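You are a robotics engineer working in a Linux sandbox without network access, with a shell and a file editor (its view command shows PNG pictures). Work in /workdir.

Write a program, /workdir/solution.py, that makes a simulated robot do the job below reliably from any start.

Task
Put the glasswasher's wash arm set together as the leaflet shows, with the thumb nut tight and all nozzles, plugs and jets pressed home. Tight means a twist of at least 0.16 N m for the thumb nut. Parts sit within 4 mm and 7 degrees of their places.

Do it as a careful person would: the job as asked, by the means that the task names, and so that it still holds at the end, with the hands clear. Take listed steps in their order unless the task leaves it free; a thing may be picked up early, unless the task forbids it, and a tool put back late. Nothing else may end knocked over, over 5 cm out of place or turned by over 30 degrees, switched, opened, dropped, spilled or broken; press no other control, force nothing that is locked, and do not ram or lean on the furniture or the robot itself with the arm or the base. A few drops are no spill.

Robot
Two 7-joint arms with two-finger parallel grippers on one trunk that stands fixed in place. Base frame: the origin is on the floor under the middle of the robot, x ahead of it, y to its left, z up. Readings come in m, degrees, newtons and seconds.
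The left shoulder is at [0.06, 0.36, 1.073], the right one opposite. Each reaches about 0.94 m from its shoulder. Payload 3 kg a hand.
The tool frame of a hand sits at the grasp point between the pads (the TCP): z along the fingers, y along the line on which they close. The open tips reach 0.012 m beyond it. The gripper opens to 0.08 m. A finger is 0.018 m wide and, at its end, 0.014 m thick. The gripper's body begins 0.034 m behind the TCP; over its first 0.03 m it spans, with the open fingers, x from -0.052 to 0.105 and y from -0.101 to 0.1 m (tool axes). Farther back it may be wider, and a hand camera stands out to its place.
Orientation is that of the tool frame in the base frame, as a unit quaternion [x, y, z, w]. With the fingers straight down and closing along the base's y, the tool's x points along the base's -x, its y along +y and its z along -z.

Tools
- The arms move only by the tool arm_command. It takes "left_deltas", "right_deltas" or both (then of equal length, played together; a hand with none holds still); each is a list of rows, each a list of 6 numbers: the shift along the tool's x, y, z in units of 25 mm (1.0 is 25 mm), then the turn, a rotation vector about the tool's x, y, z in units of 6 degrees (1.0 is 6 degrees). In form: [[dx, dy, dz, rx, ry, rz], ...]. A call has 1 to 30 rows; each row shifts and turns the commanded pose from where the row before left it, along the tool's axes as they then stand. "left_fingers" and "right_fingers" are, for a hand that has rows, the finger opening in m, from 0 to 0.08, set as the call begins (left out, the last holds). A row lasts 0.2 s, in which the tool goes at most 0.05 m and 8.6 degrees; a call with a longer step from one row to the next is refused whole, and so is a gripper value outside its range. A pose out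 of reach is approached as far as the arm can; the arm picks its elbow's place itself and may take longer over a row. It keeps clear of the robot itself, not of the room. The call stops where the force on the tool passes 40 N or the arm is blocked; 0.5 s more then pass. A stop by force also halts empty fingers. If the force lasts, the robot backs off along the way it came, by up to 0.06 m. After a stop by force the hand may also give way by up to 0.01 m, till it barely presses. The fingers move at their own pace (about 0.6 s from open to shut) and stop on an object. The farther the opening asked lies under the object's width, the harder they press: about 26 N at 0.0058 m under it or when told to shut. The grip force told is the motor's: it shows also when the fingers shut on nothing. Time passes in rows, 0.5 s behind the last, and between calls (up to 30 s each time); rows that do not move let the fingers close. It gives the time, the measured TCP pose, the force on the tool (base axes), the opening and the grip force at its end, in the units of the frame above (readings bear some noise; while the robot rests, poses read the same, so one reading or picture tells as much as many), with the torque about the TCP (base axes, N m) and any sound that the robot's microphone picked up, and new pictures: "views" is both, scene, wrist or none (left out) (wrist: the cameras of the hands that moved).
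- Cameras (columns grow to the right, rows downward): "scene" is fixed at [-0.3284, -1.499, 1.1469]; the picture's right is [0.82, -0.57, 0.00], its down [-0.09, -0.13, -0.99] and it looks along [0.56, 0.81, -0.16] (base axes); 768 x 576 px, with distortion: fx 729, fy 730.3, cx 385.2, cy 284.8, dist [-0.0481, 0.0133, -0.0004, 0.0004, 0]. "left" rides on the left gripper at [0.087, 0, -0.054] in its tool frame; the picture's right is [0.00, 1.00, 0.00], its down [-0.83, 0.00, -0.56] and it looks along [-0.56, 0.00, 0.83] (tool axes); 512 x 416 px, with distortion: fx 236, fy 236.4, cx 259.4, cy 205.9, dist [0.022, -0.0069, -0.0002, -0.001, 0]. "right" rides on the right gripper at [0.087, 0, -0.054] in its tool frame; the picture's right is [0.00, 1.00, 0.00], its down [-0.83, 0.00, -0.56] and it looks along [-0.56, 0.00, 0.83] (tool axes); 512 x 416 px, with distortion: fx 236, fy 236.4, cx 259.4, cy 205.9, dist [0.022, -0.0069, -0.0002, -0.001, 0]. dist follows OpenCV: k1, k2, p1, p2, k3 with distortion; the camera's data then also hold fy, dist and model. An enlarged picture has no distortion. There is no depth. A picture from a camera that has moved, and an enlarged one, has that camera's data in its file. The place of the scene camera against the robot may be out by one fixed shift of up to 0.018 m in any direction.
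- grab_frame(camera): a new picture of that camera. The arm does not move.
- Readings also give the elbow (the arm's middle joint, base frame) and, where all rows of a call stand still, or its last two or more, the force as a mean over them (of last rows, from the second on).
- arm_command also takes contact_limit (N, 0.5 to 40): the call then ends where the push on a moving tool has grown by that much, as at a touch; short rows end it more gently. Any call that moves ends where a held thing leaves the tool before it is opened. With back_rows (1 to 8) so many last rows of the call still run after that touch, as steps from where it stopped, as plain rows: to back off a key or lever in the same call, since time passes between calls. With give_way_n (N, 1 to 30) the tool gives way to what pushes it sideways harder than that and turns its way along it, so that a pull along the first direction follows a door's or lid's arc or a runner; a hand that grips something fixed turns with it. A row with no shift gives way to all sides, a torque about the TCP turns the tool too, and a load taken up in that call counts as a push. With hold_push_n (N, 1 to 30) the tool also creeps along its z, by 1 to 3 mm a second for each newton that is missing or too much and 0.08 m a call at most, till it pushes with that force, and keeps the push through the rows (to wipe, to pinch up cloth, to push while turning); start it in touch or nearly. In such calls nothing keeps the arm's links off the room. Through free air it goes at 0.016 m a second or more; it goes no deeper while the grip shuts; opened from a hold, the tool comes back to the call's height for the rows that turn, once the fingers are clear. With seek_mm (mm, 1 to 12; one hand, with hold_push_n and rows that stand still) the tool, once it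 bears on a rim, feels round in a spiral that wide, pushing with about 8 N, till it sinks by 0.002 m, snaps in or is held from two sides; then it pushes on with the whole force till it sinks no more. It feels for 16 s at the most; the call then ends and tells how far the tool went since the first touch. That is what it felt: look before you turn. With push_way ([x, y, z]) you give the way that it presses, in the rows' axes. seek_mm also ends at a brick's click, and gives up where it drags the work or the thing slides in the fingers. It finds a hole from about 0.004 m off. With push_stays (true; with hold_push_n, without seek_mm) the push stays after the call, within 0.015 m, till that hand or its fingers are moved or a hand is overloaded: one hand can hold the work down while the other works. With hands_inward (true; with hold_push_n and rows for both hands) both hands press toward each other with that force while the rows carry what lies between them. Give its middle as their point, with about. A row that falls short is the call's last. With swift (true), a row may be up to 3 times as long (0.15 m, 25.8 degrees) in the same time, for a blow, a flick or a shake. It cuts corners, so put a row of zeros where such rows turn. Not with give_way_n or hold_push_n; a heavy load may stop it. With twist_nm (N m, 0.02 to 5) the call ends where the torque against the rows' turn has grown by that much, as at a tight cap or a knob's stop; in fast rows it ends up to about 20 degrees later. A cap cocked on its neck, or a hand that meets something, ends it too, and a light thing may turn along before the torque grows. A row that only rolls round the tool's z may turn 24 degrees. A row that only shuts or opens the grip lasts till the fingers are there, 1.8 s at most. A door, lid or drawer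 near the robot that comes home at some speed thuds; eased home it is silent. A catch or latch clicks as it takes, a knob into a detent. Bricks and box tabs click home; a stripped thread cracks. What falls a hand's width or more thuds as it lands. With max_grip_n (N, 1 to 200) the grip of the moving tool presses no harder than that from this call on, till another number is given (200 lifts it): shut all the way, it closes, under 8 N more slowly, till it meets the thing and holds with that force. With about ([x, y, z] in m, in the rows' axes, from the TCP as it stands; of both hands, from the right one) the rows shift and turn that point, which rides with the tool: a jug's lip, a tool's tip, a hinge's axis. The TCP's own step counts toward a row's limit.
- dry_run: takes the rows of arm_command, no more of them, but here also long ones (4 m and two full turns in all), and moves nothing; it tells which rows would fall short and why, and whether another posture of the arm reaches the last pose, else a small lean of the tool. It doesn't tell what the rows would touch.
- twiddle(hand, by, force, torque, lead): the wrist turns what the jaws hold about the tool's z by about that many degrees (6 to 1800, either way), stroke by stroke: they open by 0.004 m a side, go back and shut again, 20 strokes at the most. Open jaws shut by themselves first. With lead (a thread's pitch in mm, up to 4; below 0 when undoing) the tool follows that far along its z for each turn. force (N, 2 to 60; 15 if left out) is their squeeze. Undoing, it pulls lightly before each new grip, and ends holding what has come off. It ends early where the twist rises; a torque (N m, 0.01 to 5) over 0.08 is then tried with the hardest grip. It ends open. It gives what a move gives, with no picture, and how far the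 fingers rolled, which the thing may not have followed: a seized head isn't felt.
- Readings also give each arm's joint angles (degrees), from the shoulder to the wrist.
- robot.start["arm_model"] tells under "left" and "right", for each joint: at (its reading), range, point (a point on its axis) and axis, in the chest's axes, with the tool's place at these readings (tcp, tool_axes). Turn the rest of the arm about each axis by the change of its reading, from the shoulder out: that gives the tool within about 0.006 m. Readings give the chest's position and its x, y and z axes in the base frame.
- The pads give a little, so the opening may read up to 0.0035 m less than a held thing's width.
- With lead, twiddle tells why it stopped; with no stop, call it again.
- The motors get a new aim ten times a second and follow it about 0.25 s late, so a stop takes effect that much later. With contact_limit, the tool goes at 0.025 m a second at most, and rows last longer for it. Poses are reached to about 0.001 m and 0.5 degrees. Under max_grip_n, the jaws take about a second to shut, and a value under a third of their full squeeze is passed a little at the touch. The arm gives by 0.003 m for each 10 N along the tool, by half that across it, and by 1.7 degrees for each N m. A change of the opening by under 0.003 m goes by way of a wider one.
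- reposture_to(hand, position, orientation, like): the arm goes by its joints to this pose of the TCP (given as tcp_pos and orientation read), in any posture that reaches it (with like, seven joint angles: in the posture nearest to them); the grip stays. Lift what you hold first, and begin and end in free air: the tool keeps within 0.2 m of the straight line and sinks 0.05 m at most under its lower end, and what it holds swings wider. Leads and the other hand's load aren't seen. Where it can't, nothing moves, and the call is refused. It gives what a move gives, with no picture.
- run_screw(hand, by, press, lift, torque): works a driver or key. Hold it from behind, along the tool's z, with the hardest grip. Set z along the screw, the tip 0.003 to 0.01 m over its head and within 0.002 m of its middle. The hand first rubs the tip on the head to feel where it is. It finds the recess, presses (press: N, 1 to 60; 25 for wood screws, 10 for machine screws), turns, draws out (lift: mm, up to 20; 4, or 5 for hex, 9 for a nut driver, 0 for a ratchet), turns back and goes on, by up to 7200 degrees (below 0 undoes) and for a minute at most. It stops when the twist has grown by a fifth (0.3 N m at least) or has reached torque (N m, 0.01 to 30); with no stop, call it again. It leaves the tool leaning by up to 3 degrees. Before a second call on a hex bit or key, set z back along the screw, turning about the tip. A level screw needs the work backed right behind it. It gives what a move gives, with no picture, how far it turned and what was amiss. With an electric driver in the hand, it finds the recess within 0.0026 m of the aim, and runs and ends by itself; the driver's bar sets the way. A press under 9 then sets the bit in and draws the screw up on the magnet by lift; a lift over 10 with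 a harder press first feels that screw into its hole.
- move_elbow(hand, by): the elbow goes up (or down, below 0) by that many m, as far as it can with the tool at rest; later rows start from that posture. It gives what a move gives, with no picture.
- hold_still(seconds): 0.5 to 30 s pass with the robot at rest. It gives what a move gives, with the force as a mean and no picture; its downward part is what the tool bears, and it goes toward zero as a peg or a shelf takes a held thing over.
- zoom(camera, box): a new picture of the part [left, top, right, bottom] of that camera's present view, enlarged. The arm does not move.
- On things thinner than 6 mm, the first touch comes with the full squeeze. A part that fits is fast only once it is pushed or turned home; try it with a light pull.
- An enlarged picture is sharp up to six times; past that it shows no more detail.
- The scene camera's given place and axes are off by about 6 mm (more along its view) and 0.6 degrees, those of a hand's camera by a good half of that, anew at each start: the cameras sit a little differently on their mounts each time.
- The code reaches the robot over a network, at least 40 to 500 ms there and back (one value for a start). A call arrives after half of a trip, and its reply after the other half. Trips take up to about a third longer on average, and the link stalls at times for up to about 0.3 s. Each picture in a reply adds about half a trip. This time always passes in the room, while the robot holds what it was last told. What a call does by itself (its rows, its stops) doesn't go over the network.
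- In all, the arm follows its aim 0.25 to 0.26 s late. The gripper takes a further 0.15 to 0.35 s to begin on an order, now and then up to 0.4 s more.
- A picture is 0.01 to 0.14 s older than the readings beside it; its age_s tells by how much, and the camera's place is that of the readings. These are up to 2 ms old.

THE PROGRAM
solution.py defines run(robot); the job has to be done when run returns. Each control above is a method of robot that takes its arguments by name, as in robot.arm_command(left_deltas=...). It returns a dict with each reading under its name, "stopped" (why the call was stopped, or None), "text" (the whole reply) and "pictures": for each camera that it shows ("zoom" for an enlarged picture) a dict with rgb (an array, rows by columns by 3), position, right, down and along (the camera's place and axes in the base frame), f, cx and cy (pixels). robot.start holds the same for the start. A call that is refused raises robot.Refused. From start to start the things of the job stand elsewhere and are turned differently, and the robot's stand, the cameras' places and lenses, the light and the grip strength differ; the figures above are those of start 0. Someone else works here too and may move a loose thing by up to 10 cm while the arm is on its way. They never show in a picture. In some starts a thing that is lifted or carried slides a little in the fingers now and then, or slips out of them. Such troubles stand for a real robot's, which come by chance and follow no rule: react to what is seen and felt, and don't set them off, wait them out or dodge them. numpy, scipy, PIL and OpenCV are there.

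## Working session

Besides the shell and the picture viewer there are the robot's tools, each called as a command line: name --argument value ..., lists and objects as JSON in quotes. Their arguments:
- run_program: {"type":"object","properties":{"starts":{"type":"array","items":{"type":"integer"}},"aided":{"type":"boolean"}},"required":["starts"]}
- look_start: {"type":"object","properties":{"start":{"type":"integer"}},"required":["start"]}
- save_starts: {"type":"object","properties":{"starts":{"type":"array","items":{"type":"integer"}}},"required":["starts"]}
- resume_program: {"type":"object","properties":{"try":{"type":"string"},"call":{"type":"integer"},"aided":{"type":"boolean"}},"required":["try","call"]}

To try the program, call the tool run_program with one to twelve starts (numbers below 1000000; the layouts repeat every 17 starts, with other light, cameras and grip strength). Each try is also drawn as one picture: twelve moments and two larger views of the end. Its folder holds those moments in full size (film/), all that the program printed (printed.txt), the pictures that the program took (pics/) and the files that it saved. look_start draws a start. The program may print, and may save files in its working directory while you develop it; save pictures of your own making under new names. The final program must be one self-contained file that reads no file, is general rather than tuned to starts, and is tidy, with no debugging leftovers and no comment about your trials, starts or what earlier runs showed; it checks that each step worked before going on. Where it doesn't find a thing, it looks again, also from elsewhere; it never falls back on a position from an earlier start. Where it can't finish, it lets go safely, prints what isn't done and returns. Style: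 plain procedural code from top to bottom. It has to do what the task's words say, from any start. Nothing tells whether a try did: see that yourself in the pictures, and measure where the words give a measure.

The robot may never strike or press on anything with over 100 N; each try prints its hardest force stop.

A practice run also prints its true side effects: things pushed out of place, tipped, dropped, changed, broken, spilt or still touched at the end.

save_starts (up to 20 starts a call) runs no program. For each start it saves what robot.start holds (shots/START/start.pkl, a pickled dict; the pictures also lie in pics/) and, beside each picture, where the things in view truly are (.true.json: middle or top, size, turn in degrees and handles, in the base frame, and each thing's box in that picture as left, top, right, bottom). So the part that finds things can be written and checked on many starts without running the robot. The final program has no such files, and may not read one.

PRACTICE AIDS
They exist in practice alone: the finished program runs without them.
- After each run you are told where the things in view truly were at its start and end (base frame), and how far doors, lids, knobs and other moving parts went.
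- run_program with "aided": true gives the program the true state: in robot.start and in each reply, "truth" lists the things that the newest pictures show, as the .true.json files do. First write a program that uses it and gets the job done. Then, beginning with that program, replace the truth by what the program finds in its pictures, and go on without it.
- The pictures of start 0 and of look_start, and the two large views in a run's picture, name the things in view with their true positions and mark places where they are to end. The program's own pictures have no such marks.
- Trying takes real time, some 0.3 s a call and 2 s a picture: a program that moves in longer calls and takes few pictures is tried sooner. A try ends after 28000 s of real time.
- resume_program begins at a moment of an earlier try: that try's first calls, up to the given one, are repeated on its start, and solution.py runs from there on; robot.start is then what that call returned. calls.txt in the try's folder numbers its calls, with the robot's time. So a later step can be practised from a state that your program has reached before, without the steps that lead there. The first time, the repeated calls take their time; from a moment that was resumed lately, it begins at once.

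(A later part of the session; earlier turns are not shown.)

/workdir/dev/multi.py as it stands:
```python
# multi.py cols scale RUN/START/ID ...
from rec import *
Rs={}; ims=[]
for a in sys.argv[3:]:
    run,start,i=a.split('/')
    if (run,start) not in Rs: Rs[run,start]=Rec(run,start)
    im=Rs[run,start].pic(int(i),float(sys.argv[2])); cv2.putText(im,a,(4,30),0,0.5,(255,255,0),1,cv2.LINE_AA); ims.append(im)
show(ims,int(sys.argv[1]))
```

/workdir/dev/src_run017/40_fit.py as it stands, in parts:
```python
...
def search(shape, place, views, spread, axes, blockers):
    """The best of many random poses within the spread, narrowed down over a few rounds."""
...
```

```bash
cd /workdir && grep -n "> take\|< best_spin\|> slide_on\|> work_past\|< work_past\|TROUBLE" runs/017_start42/log.txt | sed -n 1,42p | cut -c1-170; cd dev; python3 multi.py 4 0.75 017/42/14 017/42/16 017/42/17 017/42/47 017/42/48 017/42/45 017/42/57 017/42/60
```

```text
52: < best_spin ((5.7644, left, P[716.2, 193.2, 767.0]z[-0.189, -0.706, -0.682]y-105.0), 0) 1.0s
53: > take left <strainer [715.6, 191.1, 740.2]> P[716.2, 193.2, 767.0]z[-0.189, -0.706, -0.682]y-105.0
65: < best_spin ((0.0232, <hub [642.5, 52.1, 740.2]>, P[642.5, 52.1, 752.2]z[0.0, 0.0, 1.0]y180.0), 0) 0.0s
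66: > slide_on left <hub [642.5, 52.1, 740.2]> P[642.5, 52.1, 752.2]z[0.0, 0.0, 1.0]y180.0
78:  > work_past left P[642.8, 52.2, 752.2]z[0.0, 0.0, 1.0]y180.0 0.7702
91:   !! TROUBLE work_past the strainer caught on the spindle
134: < best_spin ((4.6184, left, P[729.0, 271.8, 771.0]z[-0.003, 0.731, -0.682]y90.3), 0) 0.7s
135: > take left <strainer [729.0, 274.0, 744.2]> P[729.0, 271.8, 771.0]z[-0.003, 0.731, -0.682]y90.3
147: < best_spin ((0.0226, <hub [643.0, 52.0, 740.2]>, P[643.0, 52.0, 752.2]z[-0.0, 0.0, 1.0]y180.0), 0) 0.0s
148: > slide_on left <hub [643.0, 52.0, 740.2]> P[643.0, 52.0, 752.2]z[-0.0, 0.0, 1.0]y180.0
159:  > work_past left P[642.6, 52.0, 752.2]z[-0.0, 0.0, 1.0]y180.0 0.7702
168:  < work_past P[641.6, 52.6, 752.2]z[-0.0, 0.0, 1.0]y180.0 0.1s
176: < best_spin ((0.4806, left, P[517.3, -26.1, 754.0]z[-0.0, -0.0, -1.0]y90.0), 0) 0.1s
177: > take left <ring [517.3, -26.1, 740.2]> P[517.3, -26.1, 754.0]z[-0.0, -0.0, -1.0]y90.0
182:   !! TROUBLE examine the ring is not where it was
218: < best_spin ((0.4809, left, P[522.0, 26.5, 754.0]z[0.0, 0.0, -1.0]y105.0), 0) 0.1s
219: > take left <ring [522.0, 26.5, 740.2]> P[522.0, 26.5, 754.0]z[0.0, 0.0, -1.0]y105.0
231: < best_spin ((0.4801, <hub [643.1, 52.1, 740.2]>, P[643.1, 52.1, 774.2]z[-0.0, 0.0, 1.0]y-0.0), 0) 0.0s
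232: > slide_on left <hub [643.1, 52.1, 740.2]> P[643.1, 52.1, 774.2]z[-0.0, 0.0, 1.0]y-0.0
243:  > work_past left P[642.5, 52.5, 774.2]z[-0.0, 0.0, 1.0]y-0.0 0.8192
245:  < work_past P[642.5, 52.5, 774.2]z[-0.0, 0.0, 1.0]y-0.0 0.0s
253: < best_spin ((0.8766, left, P[670.1, 519.3, 763.4]z[0.013, -0.216, -0.976]y-169.9), 0) 0.1s
254: > take left <wash arm [629.0, 508.4, 748.8]> P[670.1, 519.3, 763.4]z[0.013, -0.216, -0.976]y-169.9
268: < best_spin ((0.4795, <hub [643.1, 52.1, 740.2]>, P[643.1, 52.1, 782.2]z[0.0, 0.0, 1.0]y-75.0), 0) 0.0s
269: > slide_on left <hub [643.1, 52.1, 740.2]> P[643.1, 52.1, 782.2]z[0.0, 0.0, 1.0]y-75.0
279:  > work_past left P[642.8, 53.1, 782.2]z[0.0, 0.0, 1.0]y-75.0 0.8192
292:   !! TROUBLE work_past the wash arm caught on the spindle
335: < best_spin ((3.1635, left, P[848.0, 524.2, 757.8]z[0.208, 0.0, -0.978]y0.0), 0) 0.1s
336: > take left <wash arm [878.6, 524.2, 740.2]> P[848.0, 524.2, 757.8]z[0.208, 0.0, -0.978]y0.0
350: < best_spin ((0.4791, <hub [643.2, 52.1, 740.2]>, P[643.2, 52.1, 782.2]z[0.0, 0.0, 1.0]y-75.0), 0) 0.0s
351: > slide_on left <hub [643.2, 52.1, 740.2]> P[643.2, 52.1, 782.2]z[0.0, 0.0, 1.0]y-75.0
361:  > work_past left P[642.9, 53.0, 782.2]z[0.0, 0.0, 1.0]y-75.0 0.8192
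371:  < work_past P[641.4, 53.6, 782.2]z[0.0, 0.0, 1.0]y-75.0 0.2s
379: < best_spin ((0.2254, left, P[626.3, 250.1, 766.7]z[0.166, -0.043, -0.985]y90.5), 0) 0.0s
380: > take left <rinse arm [628.6, 279.4, 750.6]> P[626.3, 250.1, 766.7]z[0.166, -0.043, -0.985]y90.5
394: < best_spin ((0.2783, <wash arm [643.2, 52.1, 782.2]>, P[643.2, 52.1, 798.2]z[0.0, 0.0, 1.0]y-165.0), 0) 0.0s
395: > slide_on left <wash arm [643.2, 52.1, 782.2]> P[643.2, 52.1, 798.2]z[0.0, 0.0, 1.0]y-165.0
407:  > work_past left P[639.5, 52.4, 798.2]z[0.0, 0.0, 1.0]y-164.3 0.8192
409:  < work_past P[639.5, 52.4, 798.2]z[0.0, 0.0, 1.0]y-164.3 0.0s
417: < best_spin ((0.2119, left, P[691.8, 333.2, 758.0]z[0.0, -0.0, -1.0]y135.0), 0) 0.2s
418: > take left <ring [691.8, 333.2, 744.2]> P[691.8, 333.2, 758.0]z[0.0, -0.0, -1.0]y135.0
430: < best_spin ((0.2037, <hub [643.2, 52.1, 740.2]>, P[643.2, 52.1, 812.2]z[-0.0, 0.0, 1.0]y-105.0), 0) 0.1s
```

View /workdir/pics/s.png

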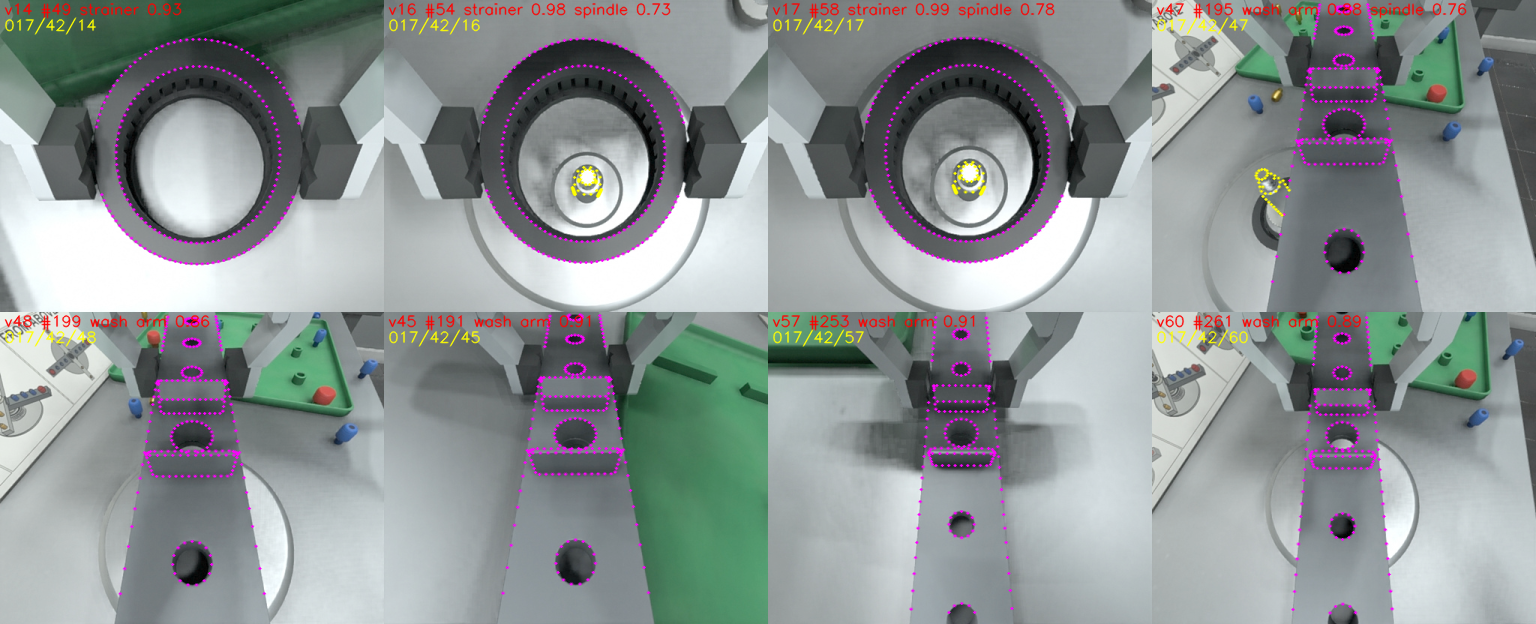

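```bash
cd /workdir && sed -n '1056,1120p' runs/017_start42/log.txt | cut -c1-250; cd dev; python3 multi.py 4 0.75 017/42/151 017/42/152 017/42/153 017/42/154 017/42/155 017/42/156 017/42/157 017/42/158
```

```text
 > insert right <wash arm [641.6, 51.9, 782.2]> P[614.9, 179.2, 788.2]z[0.0, -0.0, 1.0]y41.9
  #647 t=1268.2  n=16 | r p[616.0, 178.5, 860.6] F[0.1, 0.0, -0.9] T[0.02, 0.01, 0.03] w20.6 g44.8 q[44, 56, 0, 63, 1, 61, -58] 
  fit look_with_load plug v[150] s=0.85 d[0.0, 0.0, 0.0] r[-0.1, -0.0, 0.0] err[-1.6, 1.4, -0.1]
  fit follow_arm wash arm v[150] s=0.85 d[-0.5, 1.2, 0.0] r[0.3, 0.0, 2.1] err[1.1, 0.1, 0.1]
  #649 t=1270.0  n=2 | r p[610.1, 178.7, 842.2] F[0.6, -0.1, -0.8] T[0.0, -0.01, -0.03] w20.6 g45.1 q[45, 57, -1, 65, 2, 58, -61] 
  #650 t=1271.1  n=2 | r p[610.3, 178.9, 833.2] F[0.1, -0.6, 0.0] T[-0.02, -0.01, 0.0] w20.6 g44.7 q[45, 58, -1, 64, 2, 58, -61] 
  #651 t=1272.1  n=2 | r p[610.3, 179.0, 828.9] F[1.1, 0.4, -0.3] T[0.02, 0.0, -0.01] w20.6 g44.8 q[45, 58, -1, 64, 2, 57, -61] 
  > peg_over_hole right <wash arm [641.6, 51.9, 782.2]> P[641.1, 53.2, 782.2]z[0.001, -0.005, 1.0]y-76.1 [-0.13, -0.0, 0.016]
   fit look_with_load plug v[151] s=0.84 d[0.0, -0.0, -0.0] r[-0.0, 0.0, 0.0] err[-1.2, 2.3, -0.2]
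   fit peg_over_hole wash arm v[151] s=0.81 d[-0.1, 0.0, 0.0] r[0.2, 0.1, -0.1] err[1.0, 0.1, 0.1]
  < peg_over_hole (P[641.0, 53.2, 782.2]z[0.002, -0.01, 1.0]y-76.2, [-0.0012, -0.0009, 0.0038]) 0.6s
  > dip_in right P[609.9, 179.3, 789.5]z[0.0, -0.0, 1.0]y43.8 [-0.2391, 0.971, 0.0] 1
   #653 t=1274.5  n=5 | r p[609.6, 180.7, 827.8] F[-0.4, -1.0, 0.5] T[0.0, -0.02, -0.03] w20.5 g44.6 q[49, 63, -5, 54, -2, 67, -56] 
   #654 t=1279.8  n=23 contact_limit=3 | r p[610.1, 180.4, 819.9] F[-0.3, -0.5, 0.0] T[0.01, 0.0, 0.03] w20.5 g45.1 q[46, 60, -2, 62, 1, 59, -59] 
   #655 t=1281.7  n=9 contact_limit=3 | r p[610.5, 180.6, 816.0] F[-0.2, 0.5, 1.6] T[-0.01, 0.02, 0.01] w20.5 g45.6 q[46, 61, -2, 61, 0, 59, -59] stopped in row 6 (right hand): the force on the tool changed by as much as was asked; the commanded pose
   #656 t=1284.1  n=9 hold_push_n=4 push_way=(-0.0275, 0.0038, 0.9996) | r p[610.6, 180.1, 814.8] F[0.5, -0.9, 4.4] T[0.04, -0.05, 0.03] w20.5 g45.0 q[46, 61, -2, 61, 0, 59, -59] 
  > went_in right <wash arm [641.6, 51.9, 782.2]> P[641.0, 53.2, 782.2]z[-0.013, 0.051, 0.999]y-76.2 [-0.13, -0.0, 0.016]
   > peg_over_hole right <wash arm [641.6, 51.9, 782.2]> P[641.0, 53.2, 782.2]z[-0.013, 0.051, 0.999]y-76.2 [-0.13, -0.0, 0.016]
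    fit look_with_load plug v[152] s=0.80 d[-0.1, 0.1, 0.1] r[-0.1, -0.0, -0.0] err[-1.5, 1.6, -0.0]
    fit peg_over_hole wash arm v[152] s=0.69 d[-0.2, -0.1, -0.0] r[-0.2, -0.1, 0.8] err[0.6, 0.8, -0.9]
   < peg_over_hole (P[640.8, 53.1, 782.2]z[-0.014, 0.055, 0.998]y-75.3, [-0.0002, 0.002, -0.0013]) 0.5s
  < went_in False 0.5s
  #658 t=1286.2  n=3 contact_limit=8 | r p[610.4, 179.6, 824.3] F[0.5, -0.7, -0.7] T[0.0, -0.02, 0.02] w20.5 g44.7 q[46, 60, -2, 62, 0, 59, -59] 
  #659 t=1287.8  n=5 | r p[609.4, 177.6, 842.9] F[0.3, -0.6, -0.6] T[0.0, 0.01, -0.03] w19.8 g45.1 q[45, 56, -1, 65, 1, 58, -60] 
  fit look_with_load plug v[153] s=0.88 d[-0.0, 0.0, 0.0] r[-0.0, -0.0, 0.0] err[-2.1, 1.8, 0.0]
  fit follow_arm wash arm v[153] s=0.78 d[-0.5, 1.2, 0.0] r[0.2, 0.1, 0.3] err[1.1, 1.1, 0.1]
  #661 t=1289.5  n=2 | r p[606.7, 177.3, 838.3] F[-0.5, 0.6, 0.0] T[0.01, 0.01, -0.02] w19.8 g44.9 q[45, 56, 0, 66, 1, 58, -61] 
  #662 t=1290.5  n=2 | r p[607.3, 178.0, 831.9] F[-0.4, -0.6, 0.2] T[-0.01, 0.02, 0.0] w19.8 g45.7 q[44, 57, 0, 66, 1, 57, -61] 
  #663 t=1291.6  n=2 | r p[607.4, 177.9, 828.1] F[-0.4, 1.5, 0.5] T[0.01, -0.01, 0.01] w19.8 g45.0 q[44, 57, 0, 66, 1, 56, -61] 
  > peg_over_hole right <wash arm [641.6, 51.9, 782.2]> P[641.1, 53.2, 782.2]z[0.001, -0.004, 1.0]y-75.0 [-0.13, -0.0, 0.016]
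   fit look_with_load plug v[154] s=0.81 d[-0.0, -0.0, -0.0] r[-0.1, -0.0, 0.0] err[-1.3, 1.2, 0.2]
   fit peg_over_hole wash arm v[154] s=0.80 d[-0.1, -0.1, 0.0] r[0.2, 0.0, -0.0] err[1.0, 1.0, 0.1]
  < peg_over_hole (P[641.0, 53.0, 782.2]z[0.002, -0.007, 1.0]y-75.0, [-0.0011, -0.0016, 0.0034]) 0.6s
  > dip_in right P[607.5, 178.5, 789.2]z[0.0, -0.0, 1.0]y45.0 [-0.2582, 0.9661, 0.0] -1
   #665 t=1294.0  n=5 | r p[607.2, 179.3, 827.2] F[-0.5, 0.4, -0.5] T[0.0, 0.02, 0.0] w19.8 g44.9 q[48, 62, -4, 56, -3, 66, -57] 
   #666 t=1299.2  n=23 contact_limit=3 | r p[607.7, 178.7, 818.9] F[-0.1, 0.2, 0.5] T[-0.03, -0.01, -0.01] w19.9 g45.6 q[45, 59, -1, 63, 0, 58, -60] 
   #667 t=1300.8  n=8 contact_limit=3 | r p[607.3, 178.6, 815.3] F[-0.3, 0.1, 1.0] T[-0.01, 0.0, 0.0] w19.9 g44.7 q[45, 60, -1, 63, 0, 58, -60] stopped in row 4 (right hand): the force on the tool changed by as much as was asked; the commanded pose n
   #668 t=1303.2  n=9 hold_push_n=4 push_way=(-0.0208, -0.0042, 0.9998) | r p[608.5, 178.8, 812.2] F[0.7, -0.1, 3.6] T[-0.02, 0.0, 0.0] w19.9 g45.2 q[45, 60, -1, 62, 0, 58, -60] 
  > went_in right <wash arm [641.6, 51.9, 782.2]> P[641.0, 53.0, 782.2]z[-0.014, 0.051, 0.999]y-75.0 [-0.13, -0.0, 0.016]
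   > peg_over_hole right <wash arm [641.6, 51.9, 782.2]> P[641.0, 53.0, 782.2]z[-0.014, 0.051, 0.999]y-75.0 [-0.13, -0.0, 0.016]
    fit look_with_load plug v[155] s=0.66 d[-0.1, 0.0, 0.0] r[0.2, 0.0, -0.0] err[-2.1, 1.8, 0.2]
    fit look_with_load plug v[155] s=0.68 d[-0.3, 1.3, -0.5] r[2.0, 0.3, -0.0] err[-2.3, 2.7, -0.3]
    fit peg_over_hole wash arm v[155] s=0.59 d[-0.2, 0.2, 0.0] r[0.4, 0.1, 0.4] err[0.6, 0.8, -0.9]
   < peg_over_hole (P[640.8, 53.3, 782.3]z[-0.012, 0.043, 0.999]y-74.6, [-0.0002, 0.0007, -0.0057]) 0.8s
   > press_in right
    #670 t=1306.7  n=9 hold_push_n=12 push_way=(-0.0212, -0.0014, 0.9998) | r p[609.8, 179.1, 807.5] F[-0.6, -3.1, 11.6] T[-0.09, -0.02, 0.01] w19.9 g44.7 q[45, 61, -1, 62, 0, 58, -60] 
    #671 t=1309.1  n=9 hold_push_n=17 push_way=(-0.022, 0.0042, 0.9998) | r p[609.6, 180.5, 802.9] F[1.1, -1.7, 16.3] T[-0.13, 0.0, 0.02] w19.9 g44.4 q[45, 62, -1, 62, -1, 57, -60]  heard: snap
    #672 t=1311.6  n=9 hold_push_n=2 push_way=(-0.0195, 0.0074, 0.9998) | r p[607.0, 180.0, 805.5] F[-0.9, 2.4, 1.7] T[0.08, -0.03, 0.02] w19.9 g44.9 q[45, 61, 0, 62, 0, 57, -60] 
   < press_in True 0.0s
  < went_in True 0.8s
  #673 t=1313.0  n=2 fingers=0.0289 | r p[607.5, 178.5, 804.4] F[-0.5, -1.5, 1.0] T[0.02, 0.01, -0.11] w32.4 g17.6 q[45, 61, -1, 63, -1, 57, -60] 
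  #674 t=1314.9  n=6 | r p[608.4, 175.4, 847.9] F[1.7, -5.5, -11.4] T[0.07, -0.09, -0.12] w31.8 g19.2 q[45, 56, 0, 64, -1, 61, -60] 
  > peg_height right <plug [607.2, 177.3, 788.2]>
   fit follow_arm wash arm v[156] s=0.46 d[0.0, 0.1, 0.0] r[-0.0, -0.0, -4.0] err[0.6, 0.1, -11.9]
   fit peg_height plug v[156] s=0.34 d[-0.2, -0.1, -5.3] r[0.0, -0.0, -0.0] err?
   !! TROUBLE peg_height the plug is not where it was
> withdraw
 #676 t=1318.8  n=6 contact_limit=12 | r p[606.9, 177.2, 898.5] F[1.1, -1.8, -14.4] T[-0.07, 0.02, 0.06] w31.7 g18.6 q[45, 52, 0, 63, -1, 65, -60] 
> survey
 #677 t=1320.2  n=15 | r p[611.0, 119.3, 947.0] F[0.5, -1.6, 1.9] T[0.12, 0.08, 0.01] w42.2 g0.0 q[43, 40, -2, 78, 0, 62, -50] stopped in row 4 (right hand): the held thing left the tool; the commanded pose is now the measured one heard: thud stopped
 !! TROUBLE survey the right hand was stopped on its way (stopped in row 4 (right hand): the held thing left the tool; the commanded pose is now the measured one)
> withdraw
> survey
 #678 t=1323.6  n=13 | r p[691.5, -239.6, 1149.8] F[0.1, 0.0, -0.5] T[-0.01, 0.0, 0.01] w29.4 g0.1 q[28, 26, -25, 72, 11, 95, 5] 
 #679 t=1326.7  n=11 | l p[686.8, 365.8, 1153.9] F[0.4, -0.9, -0.7] T[0.04, 0.03, 0.01] w0.1 g32.2 q[32, 25, -43, 78, 15, 94, -10] 
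```

View /workdir/pics/s.png

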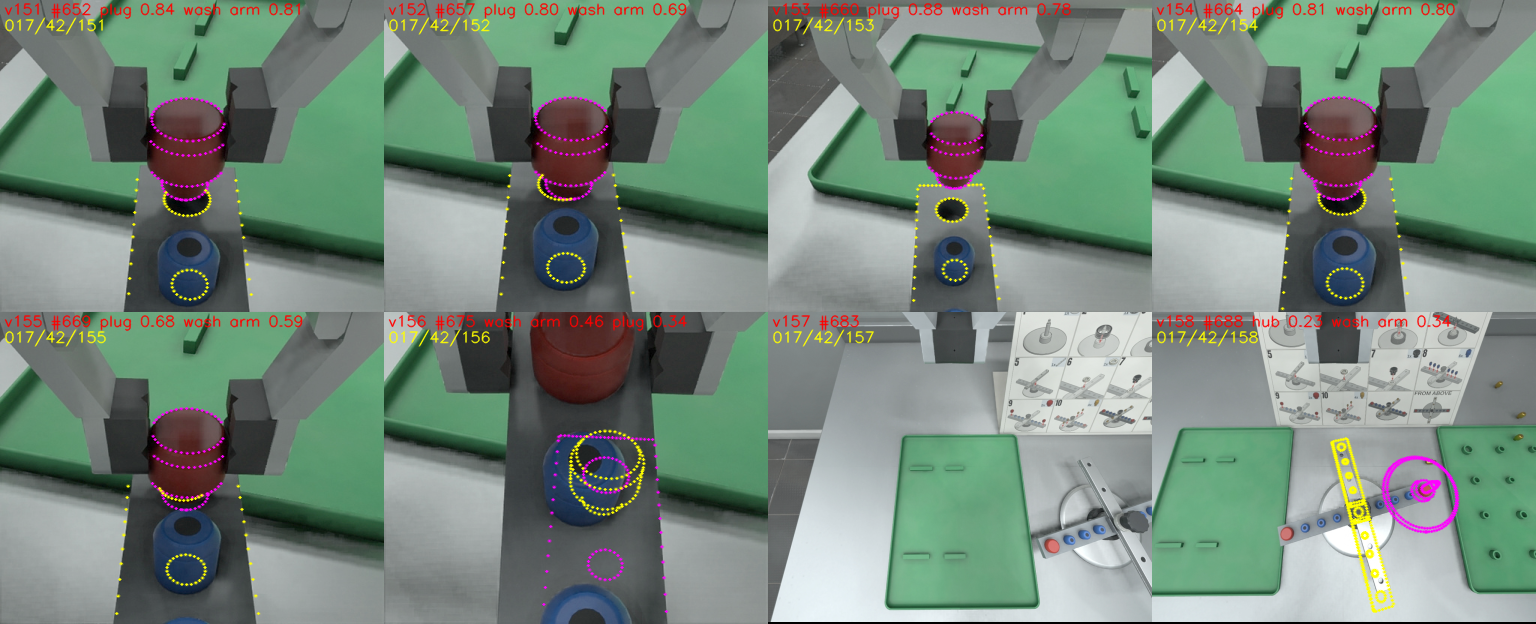

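```bash
cd /workdir && cat > dev/pinch.py <<'E'
import re,glob,sys
for f in sorted(glob.glob(f'/workdir/runs/{sys.argv[1]}_*/log.txt')):
    n_ok=0
    for n,l in enumerate(open(f),1):
        m=re.search(r'fingers=([\d.]+) .*\| . p(\[.*?\]) F(\[.*?\]) T\S+ \S+ \S+ w([\d.]+) g([\d.]+)',l)
        if m and float(m[1])>0.001:
            want,w,g=float(m[1])*1000,float(m[4]),float(m[5])
            if g>2.5 or abs(w-want)>1.2: print(f.split('/')[-2],n,l.strip()[:130])
            else: n_ok+=1
E
python3 dev/pinch.py '01[567]' | grep -v "n=\(1[0-9]\|[3-9]\|2[0-9]\|30\) " | head -40; grep -n "thud\|leant\|passed its limit" runs/01[67]_*/log.txt | cut -c1-200
```

```text
016_start18 296 #206 t=382.8  n=1 fingers=0.027 | l p[571.7, 124.7, 846.5] F[4.2, -0.9, -0.9] T[0.0, 0.04, 0.0] w33.3 g16.8 q[2, 25, 22, 124, -17,
016_start20 365 #246 t=408.2  n=1 fingers=0.027 | r p[590.1, -3.8, 847.4] F[-5.1, -0.8, 2.6] T[-0.02, -0.04, -0.01] w33.0 g22.4 q[47, 34, -14, 107
016_start20 960 #639 t=1174.9  n=2 fingers=0.02 | r p[477.9, -22.2, 820.7] F[0.7, 0.2, 1.0] T[-0.01, 0.02, -0.02] w21.7 g5.0 q[-35, 65, 73, 138, -
016_start21 327 #212 t=355.3  n=1 fingers=0.027 | r p[607.5, -42.5, 848.7] F[8.0, 0.4, 0.4] T[0.0, 0.0, 0.01] w33.1 g21.2 q[26, 32, 4, 109, -3, 40
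016_start22 289 #192 t=344.5  n=1 fingers=0.027 | r p[554.8, -66.4, 847.0] F[0.3, 0.8, 0.0] T[-0.01, -0.03, -0.02] w32.8 g33.0 q[15, 25, 15, 122, 
016_start22 1294 #753 t=1448.4  n=2 fingers=0.0196 | r p[465.2, -127.5, 823.4] F[-0.2, -1.1, 0.3] T[0.05, -0.01, 0.0] w21.9 g10.9 q[25, 23, 6, 126,
016_start28 338 #231 t=427.8  n=1 fingers=0.027 | l p[477.5, 129.8, 846.4] F[-2.4, -2.5, 0.4] T[-0.02, -0.02, -0.01] w33.3 g16.9 q[-8, 15, 34, 141
016_start30 544 #363 t=647.9  n=1 fingers=0.027 | l p[605.9, 100.3, 846.4] F[-0.2, -0.5, -0.2] T[0.02, -0.01, 0.01] w32.7 g33.4 q[37, 29, -12, 115
016_start31 279 #189 t=302.6  n=1 fingers=0.027 | l p[547.2, 23.6, 847.5] F[5.2, 1.9, -0.2] T[0.0, 0.05, 0.02] w32.8 g38.3 q[13, 28, 22, 118, -17,
016_start33 274 #182 t=297.0  n=1 fingers=0.027 | l p[643.0, -0.4, 846.9] F[-3.3, 1.4, 0.2] T[-0.01, -0.03, 0.02] w32.7 g35.8 q[8, 44, 28, 94, -26
017_start35 275 #185 t=311.7  n=1 fingers=0.027 | l p[571.2, 125.9, 846.1] F[0.1, -0.5, 0.7] T[-0.01, 0.0, -0.04] w33.1 g22.4 q[1, 25, 23, 124, -1
017_start38 308 #205 t=348.4  n=1 fingers=0.027 | r p[607.4, -43.8, 847.8] F[3.6, -0.2, 0.4] T[-0.08, -0.13, 0.05] w33.1 g35.4 q[37, 32, -8, 109, 
017_start38 1196 #650 t=1306.0  n=2 fingers=0.0201 | r p[501.8, -71.1, 822.7] F[0.2, 1.3, 0.1] T[0.03, 0.02, 0.09] w22.2 g10.7 q[57, 25, -23, 128, 
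017_start39 350 #241 t=470.6  n=1 fingers=0.027 | r p[484.2, -103.3, 847.9] F[0.6, -1.0, -0.2] T[0.04, 0.0, 0.0] w32.8 g36.3 q[58, 16, -25, 138, 1
017_start41 267 #177 t=330.0  n=1 fingers=0.027 | l p[458.4, 97.6, 848.0] F[-4.7, 1.6, 1.5] T[0.02, 0.0, 0.0] w32.8 g33.3 q[-69, -46, 107, 136, 64
017_start41 1143 #625 t=1379.7  n=2 fingers=0.0289 | r p[396.9, 216.7, 806.9] F[0.2, 0.1, 0.2] T[0.04, -0.02, -0.03] w32.0 g17.9 q[89, 52, -33, 89,
017_start42 493 #349 t=611.4  n=1 fingers=0.027 | l p[640.3, 50.3, 846.2] F[-8.4, 0.6, 2.1] T[-0.02, -0.15, 0.06] w32.9 g26.6 q[9, 38, 21, 102, -1
017_start42 1031 #636 t=1250.1  n=2 fingers=0.0297 | r p[669.1, -74.2, 805.5] F[-1.1, -2.5, 1.2] T[-0.01, 0.03, 0.08] w32.3 g11.3 q[24, 42, 1, 99, 
017_start42 1106 #673 t=1313.0  n=2 fingers=0.0289 | r p[607.5, 178.5, 804.4] F[-0.5, -1.5, 1.0] T[0.02, 0.01, -0.11] w32.4 g17.6 q[45, 61, -1, 63,
017_start42 1217 #739 t=1443.4  n=2 fingers=0.0199 | r p[567.0, 60.8, 824.6] F[0.0, -0.6, -0.4] T[0.03, 0.02, -0.02] w21.8 g7.1 q[66, 40, -26, 107,
017_start43 275 #183 t=295.6  n=1 fingers=0.027 | l p[659.6, 51.1, 846.7] F[3.0, 1.8, -0.3] T[-0.01, 0.0, -0.04] w33.0 g23.4 q[13, 39, 16, 97, -14
017_start43 718 #404 t=826.1  n=2 fingers=0.03 | r p[543.9, -14.4, 806.9] F[0.1, 0.3, 0.6] T[0.0, -0.01, -0.02] w31.8 g7.4 q[54, 32, -17, 122, 20,
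017_start43 1002 #539 t=1060.3  n=2 fingers=0.0201 | r p[583.4, -27.8, 823.4] F[-0.1, -0.7, -0.7] T[0.01, 0.0, 0.02] w22.1 g7.5 q[10, 35, 22, 112, 
017_start47 337 #207 t=352.5  n=1 fingers=0.027 | l p[606.0, 100.1, 847.0] F[4.9, -1.9, -0.4] T[0.01, 0.1, 0.01] w32.8 g29.6 q[20, 28, 5, 115, -4,
017_start47 913 #489 t=995.9  n=2 fingers=0.0294 | r p[507.9, 187.9, 808.3] F[0.4, -0.2, 0.0] T[-0.01, 0.01, -0.01] w32.1 g11.4 q[63, 49, -12, 86,
017_start50 275 #184 t=315.9  n=1 fingers=0.027 | r p[643.1, -0.9, 847.7] F[1.2, -0.4, 0.0] T[0.02, 0.03, 0.01] w33.0 g30.1 q[24, 40, 9, 95, -8, 4
017_start50 684 #391 t=821.0  n=2 fingers=0.0295 | r p[573.6, 111.1, 805.2] F[0.4, -1.0, 0.4] T[-0.03, -0.05, -0.03] w31.8 g12.7 q[18, 56, 36, 84,
017_start50 807 #448 t=910.0  n=2 fingers=0.0201 | r p[689.6, 29.7, 823.6] F[-0.6, -0.6, 0.8] T[-0.01, 0.01, 0.01] w21.7 g9.9 q[11, 52, 26, 84, -3
017_start50 963 #533 t=1038.2  n=2 fingers=0.0204 | r p[550.8, -60.1, 820.1] F[-1.9, -1.2, 0.6] T[0.0, 0.02, 0.0] w22.1 g5.0 q[2, 31, 29, 121, -29
runs/016_start20/log.txt:498:  #329 t=748.8  n=20 | r p[827.0, -354.2, 792.3] F[-1.7, -0.8, -3.4] T[0.03, 0.07, -0.39] w19.9 g28.4 q[-11, 63, 19, 63, -20, 57, -51]  heard: thud
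runs/016_start21/log.txt:641:  #386 t=765.5  n=5 contact_limit=3 | l p[502.0, -95.1, 821.8] F[0.2, 0.5, 0.2] T[-0.01, 0.02, -0.03] w11.4 g26.9 q[65, 44, -4, 104, -79, 70, -35] stopped in row 5 (right 
runs/016_start21/log.txt:642:  #387 t=780.1  n=5 hold_push_n=12 seek_mm=3 push_way=(-0.9417, 0.0046, 0.3364) | l p[506.1, -92.5, 764.3] F[-0.3, -0.4, -0.6] T[-0.02, 0.01, 0.02] w11.4 g27.2 q[60, 48, -
runs/016_start33/log.txt:708:  #432 t=797.3  n=15 contact_limit=3 | r p[596.1, -16.8, 866.3] F[0.3, 0.2, -0.6] T[0.02, -0.07, 0.02] w11.2 g36.8 q[-33, 58, 66, 125, -150, 49, 102] stopped in row 11 (ri
runs/017_start37/log.txt:280:  #172 t=380.6  n=6 contact_limit=5 | l p[658.5, 259.4, 766.9] F[-0.8, -0.1, 1.0] T[0.0, 0.01, 0.01] w30.3 g0.1 q[29, 41, -19, 112, 26, 31, -14] stopped in row 5 (left han
runs/017_start42/log.txt:1115: #677 t=1320.2  n=15 | r p[611.0, 119.3, 947.0] F[0.5, -1.6, 1.9] T[0.12, 0.08, 0.01] w42.2 g0.0 q[43, 40, -2, 78, 0, 62, -50] stopped in row 4 (right hand): the held thi
```

```bash
cd /workdir && cat > dev/a.py <<'E'
import re,glob,sys,numpy as np
H={'nozzle':25,'plug':23,'jet':23}
for f in sorted(glob.glob(f'/workdir/runs/01[67]_*/log.txt')):
    cur=None; hub=None
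    for n,l in enumerate(open(f),1):
        s=l.strip()
        m=re.match(r'> insert \S+ <.+? \[(\S+), (\S+), ',s)
        if m: hub=np.array([float(m[1]),float(m[2])])
        if s.startswith('> press_home'):
            m=re.search(r'<(.+?) \[(\S+), (\S+), (\S+)\]',s); cur=dict(kind=m[1],p=np.array([float(m[i]) for i in (2,3,4)]),snap=False,z=[])
        elif cur is not None:
            if 'snap' in s: cur['snap']=True
            m=re.search(r'(contact_limit=3|hold_push_n=\d+).*? p\[(\S+), (\S+), (\S+)\] F\[\S+ \S+ (\S+)\]',s)
            if m: cur['z'].append((float(m[4]),float(m[5])))
            if s.startswith('< press_in') or 'TROUBLE' in s:
                r=np.linalg.norm(cur['p'][:2]-hub); top=cur['p'][2]+H[cur['kind']]+12
                print(f.split('/')[-2],n,cur['kind'],f'r={r:.0f}','SNAP' if cur['snap'] else '    ',[(round(z-top+0.054*r,1),F) for z,F in cur['z']]); cur=None
E
python3 dev/a.py
```

```text
016_start20 978 jet r=108      [(np.float64(1.1), 1.4), (np.float64(-2.0), 12.2), (np.float64(-2.9), 16.7), (np.float64(-0.5), 2.3)]
016_start30 835 nozzle r=98      [(np.float64(2.1), 1.0), (np.float64(-0.9), 12.1), (np.float64(-1.4), 16.6), (np.float64(1.0), 1.7)]
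017_start35 399 nozzle r=40      [(np.float64(2.7), 1.6), (np.float64(0.5), 13.4), (np.float64(0.2), 17.0), (np.float64(0.7), 2.4)]
017_start38 632 nozzle r=69 SNAP [(np.float64(5.5), 0.5), (np.float64(0.1), 10.7), (np.float64(0.9), 2.0)]
017_start39 503 nozzle r=40 SNAP [(np.float64(6.1), 1.3), (np.float64(0.4), 11.0), (np.float64(0.9), 2.6)]
017_start39 622 nozzle r=69      [(np.float64(1.3), 0.6), (np.float64(-0.2), 12.4), (np.float64(-0.6), 16.3), (np.float64(0.9), 2.9)]
017_start39 1086 jet r=58      [(np.float64(1.3), 0.9), (np.float64(-0.2), 11.2), (np.float64(-0.5), 17.6), (np.float64(0.3), 2.9)]
017_start39 1143 jet r=58      [(np.float64(1.5), 0.1), (np.float64(0.0), 11.8), (np.float64(-0.2), 16.2), (np.float64(0.7), 2.8)]
017_start39 1197 jet r=58      [(np.float64(1.4), 0.1), (np.float64(-0.1), 13.9), (np.float64(-0.4), 16.2), (np.float64(0.6), 2.4)]
017_start39 1254 jet r=58      [(np.float64(1.2), 0.4), (np.float64(-0.1), 10.9), (np.float64(-0.5), 16.6), (np.float64(0.7), 2.3)]
017_start39 1411 jet r=108 SNAP [(np.float64(5.0), 2.4), (np.float64(-2.2), 9.8), (np.float64(-0.1), 2.1)]
017_start39 1507 jet r=108      [(np.float64(-1.4), 1.4), (np.float64(-4.8), 11.9), (np.float64(-6.1), 16.9), (np.float64(-2.6), 2.6)]
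017_start41 349 nozzle r=40      [(np.float64(1.5), 1.0), (np.float64(0.1), 12.4), (np.float64(-0.3), 17.7), (np.float64(1.0), 2.9)]
017_start41 975 nozzle r=98      [(np.float64(2.0), 0.8), (np.float64(-0.8), 10.5), (np.float64(-1.5), 16.8), (np.float64(0.8), 2.6)]
017_start41 1069 plug r=130 SNAP [(np.float64(6.5), 1.9), (np.float64(-1.5), 10.4), (np.float64(0.0), 2.9)]
017_start41 1161 plug r=130      [(np.float64(1.2), 1.6), (np.float64(-1.6), 12.7), (np.float64(-2.3), 16.4), (np.float64(0.2), 3.0)]
017_start41 1262 jet r=58      [(np.float64(1.6), 1.1), (np.float64(-0.2), 12.5), (np.float64(-0.7), 17.2), (np.float64(0.8), 2.6)]
017_start41 1332 jet r=58      [(np.float64(1.3), 0.9), (np.float64(-0.3), 13.4), (np.float64(-0.5), 17.1), (np.float64(1.2), 1.7)]
017_start42 980 nozzle r=98      [(np.float64(1.3), 0.5), (np.float64(-1.4), 11.8), (np.float64(-1.7), 16.7), (np.float64(0.3), 3.3)]
017_start42 1166 plug r=158      [(np.float64(2.2), 2.1), (np.float64(-0.5), 12.6), (np.float64(-1.2), 17.7), (np.float64(1.7), 2.7)]
017_start42 1306 jet r=58      [(np.float64(1.2), 1.1), (np.float64(-0.3), 12.7), (np.float64(-0.7), 15.9), (np.float64(0.8), 1.8)]
017_start43 591 nozzle r=98      [(np.float64(1.2), 0.2), (np.float64(-1.1), 11.3), (np.float64(-1.5), 16.5), (np.float64(0.1), 2.1)]
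017_start47 412 nozzle r=40      [(np.float64(1.9), 2.0), (np.float64(0.2), 10.6), (np.float64(-0.1), 16.9), (np.float64(0.8), 2.6)]
017_start47 786 nozzle r=98      [(np.float64(1.3), 2.2), (np.float64(-1.3), 11.9), (np.float64(-1.8), 16.5), (np.float64(0.3), 4.5)]
017_start47 1375 jet r=108 SNAP [(np.float64(2.0), 1.7), (np.float64(-2.1), 11.2), (np.float64(-0.4), 2.2)]
017_start50 859 jet r=56      [(np.float64(1.3), 2.1), (np.float64(-0.2), 11.3), (np.float64(-0.6), 17.7), (np.float64(0.5), 1.8)]
```

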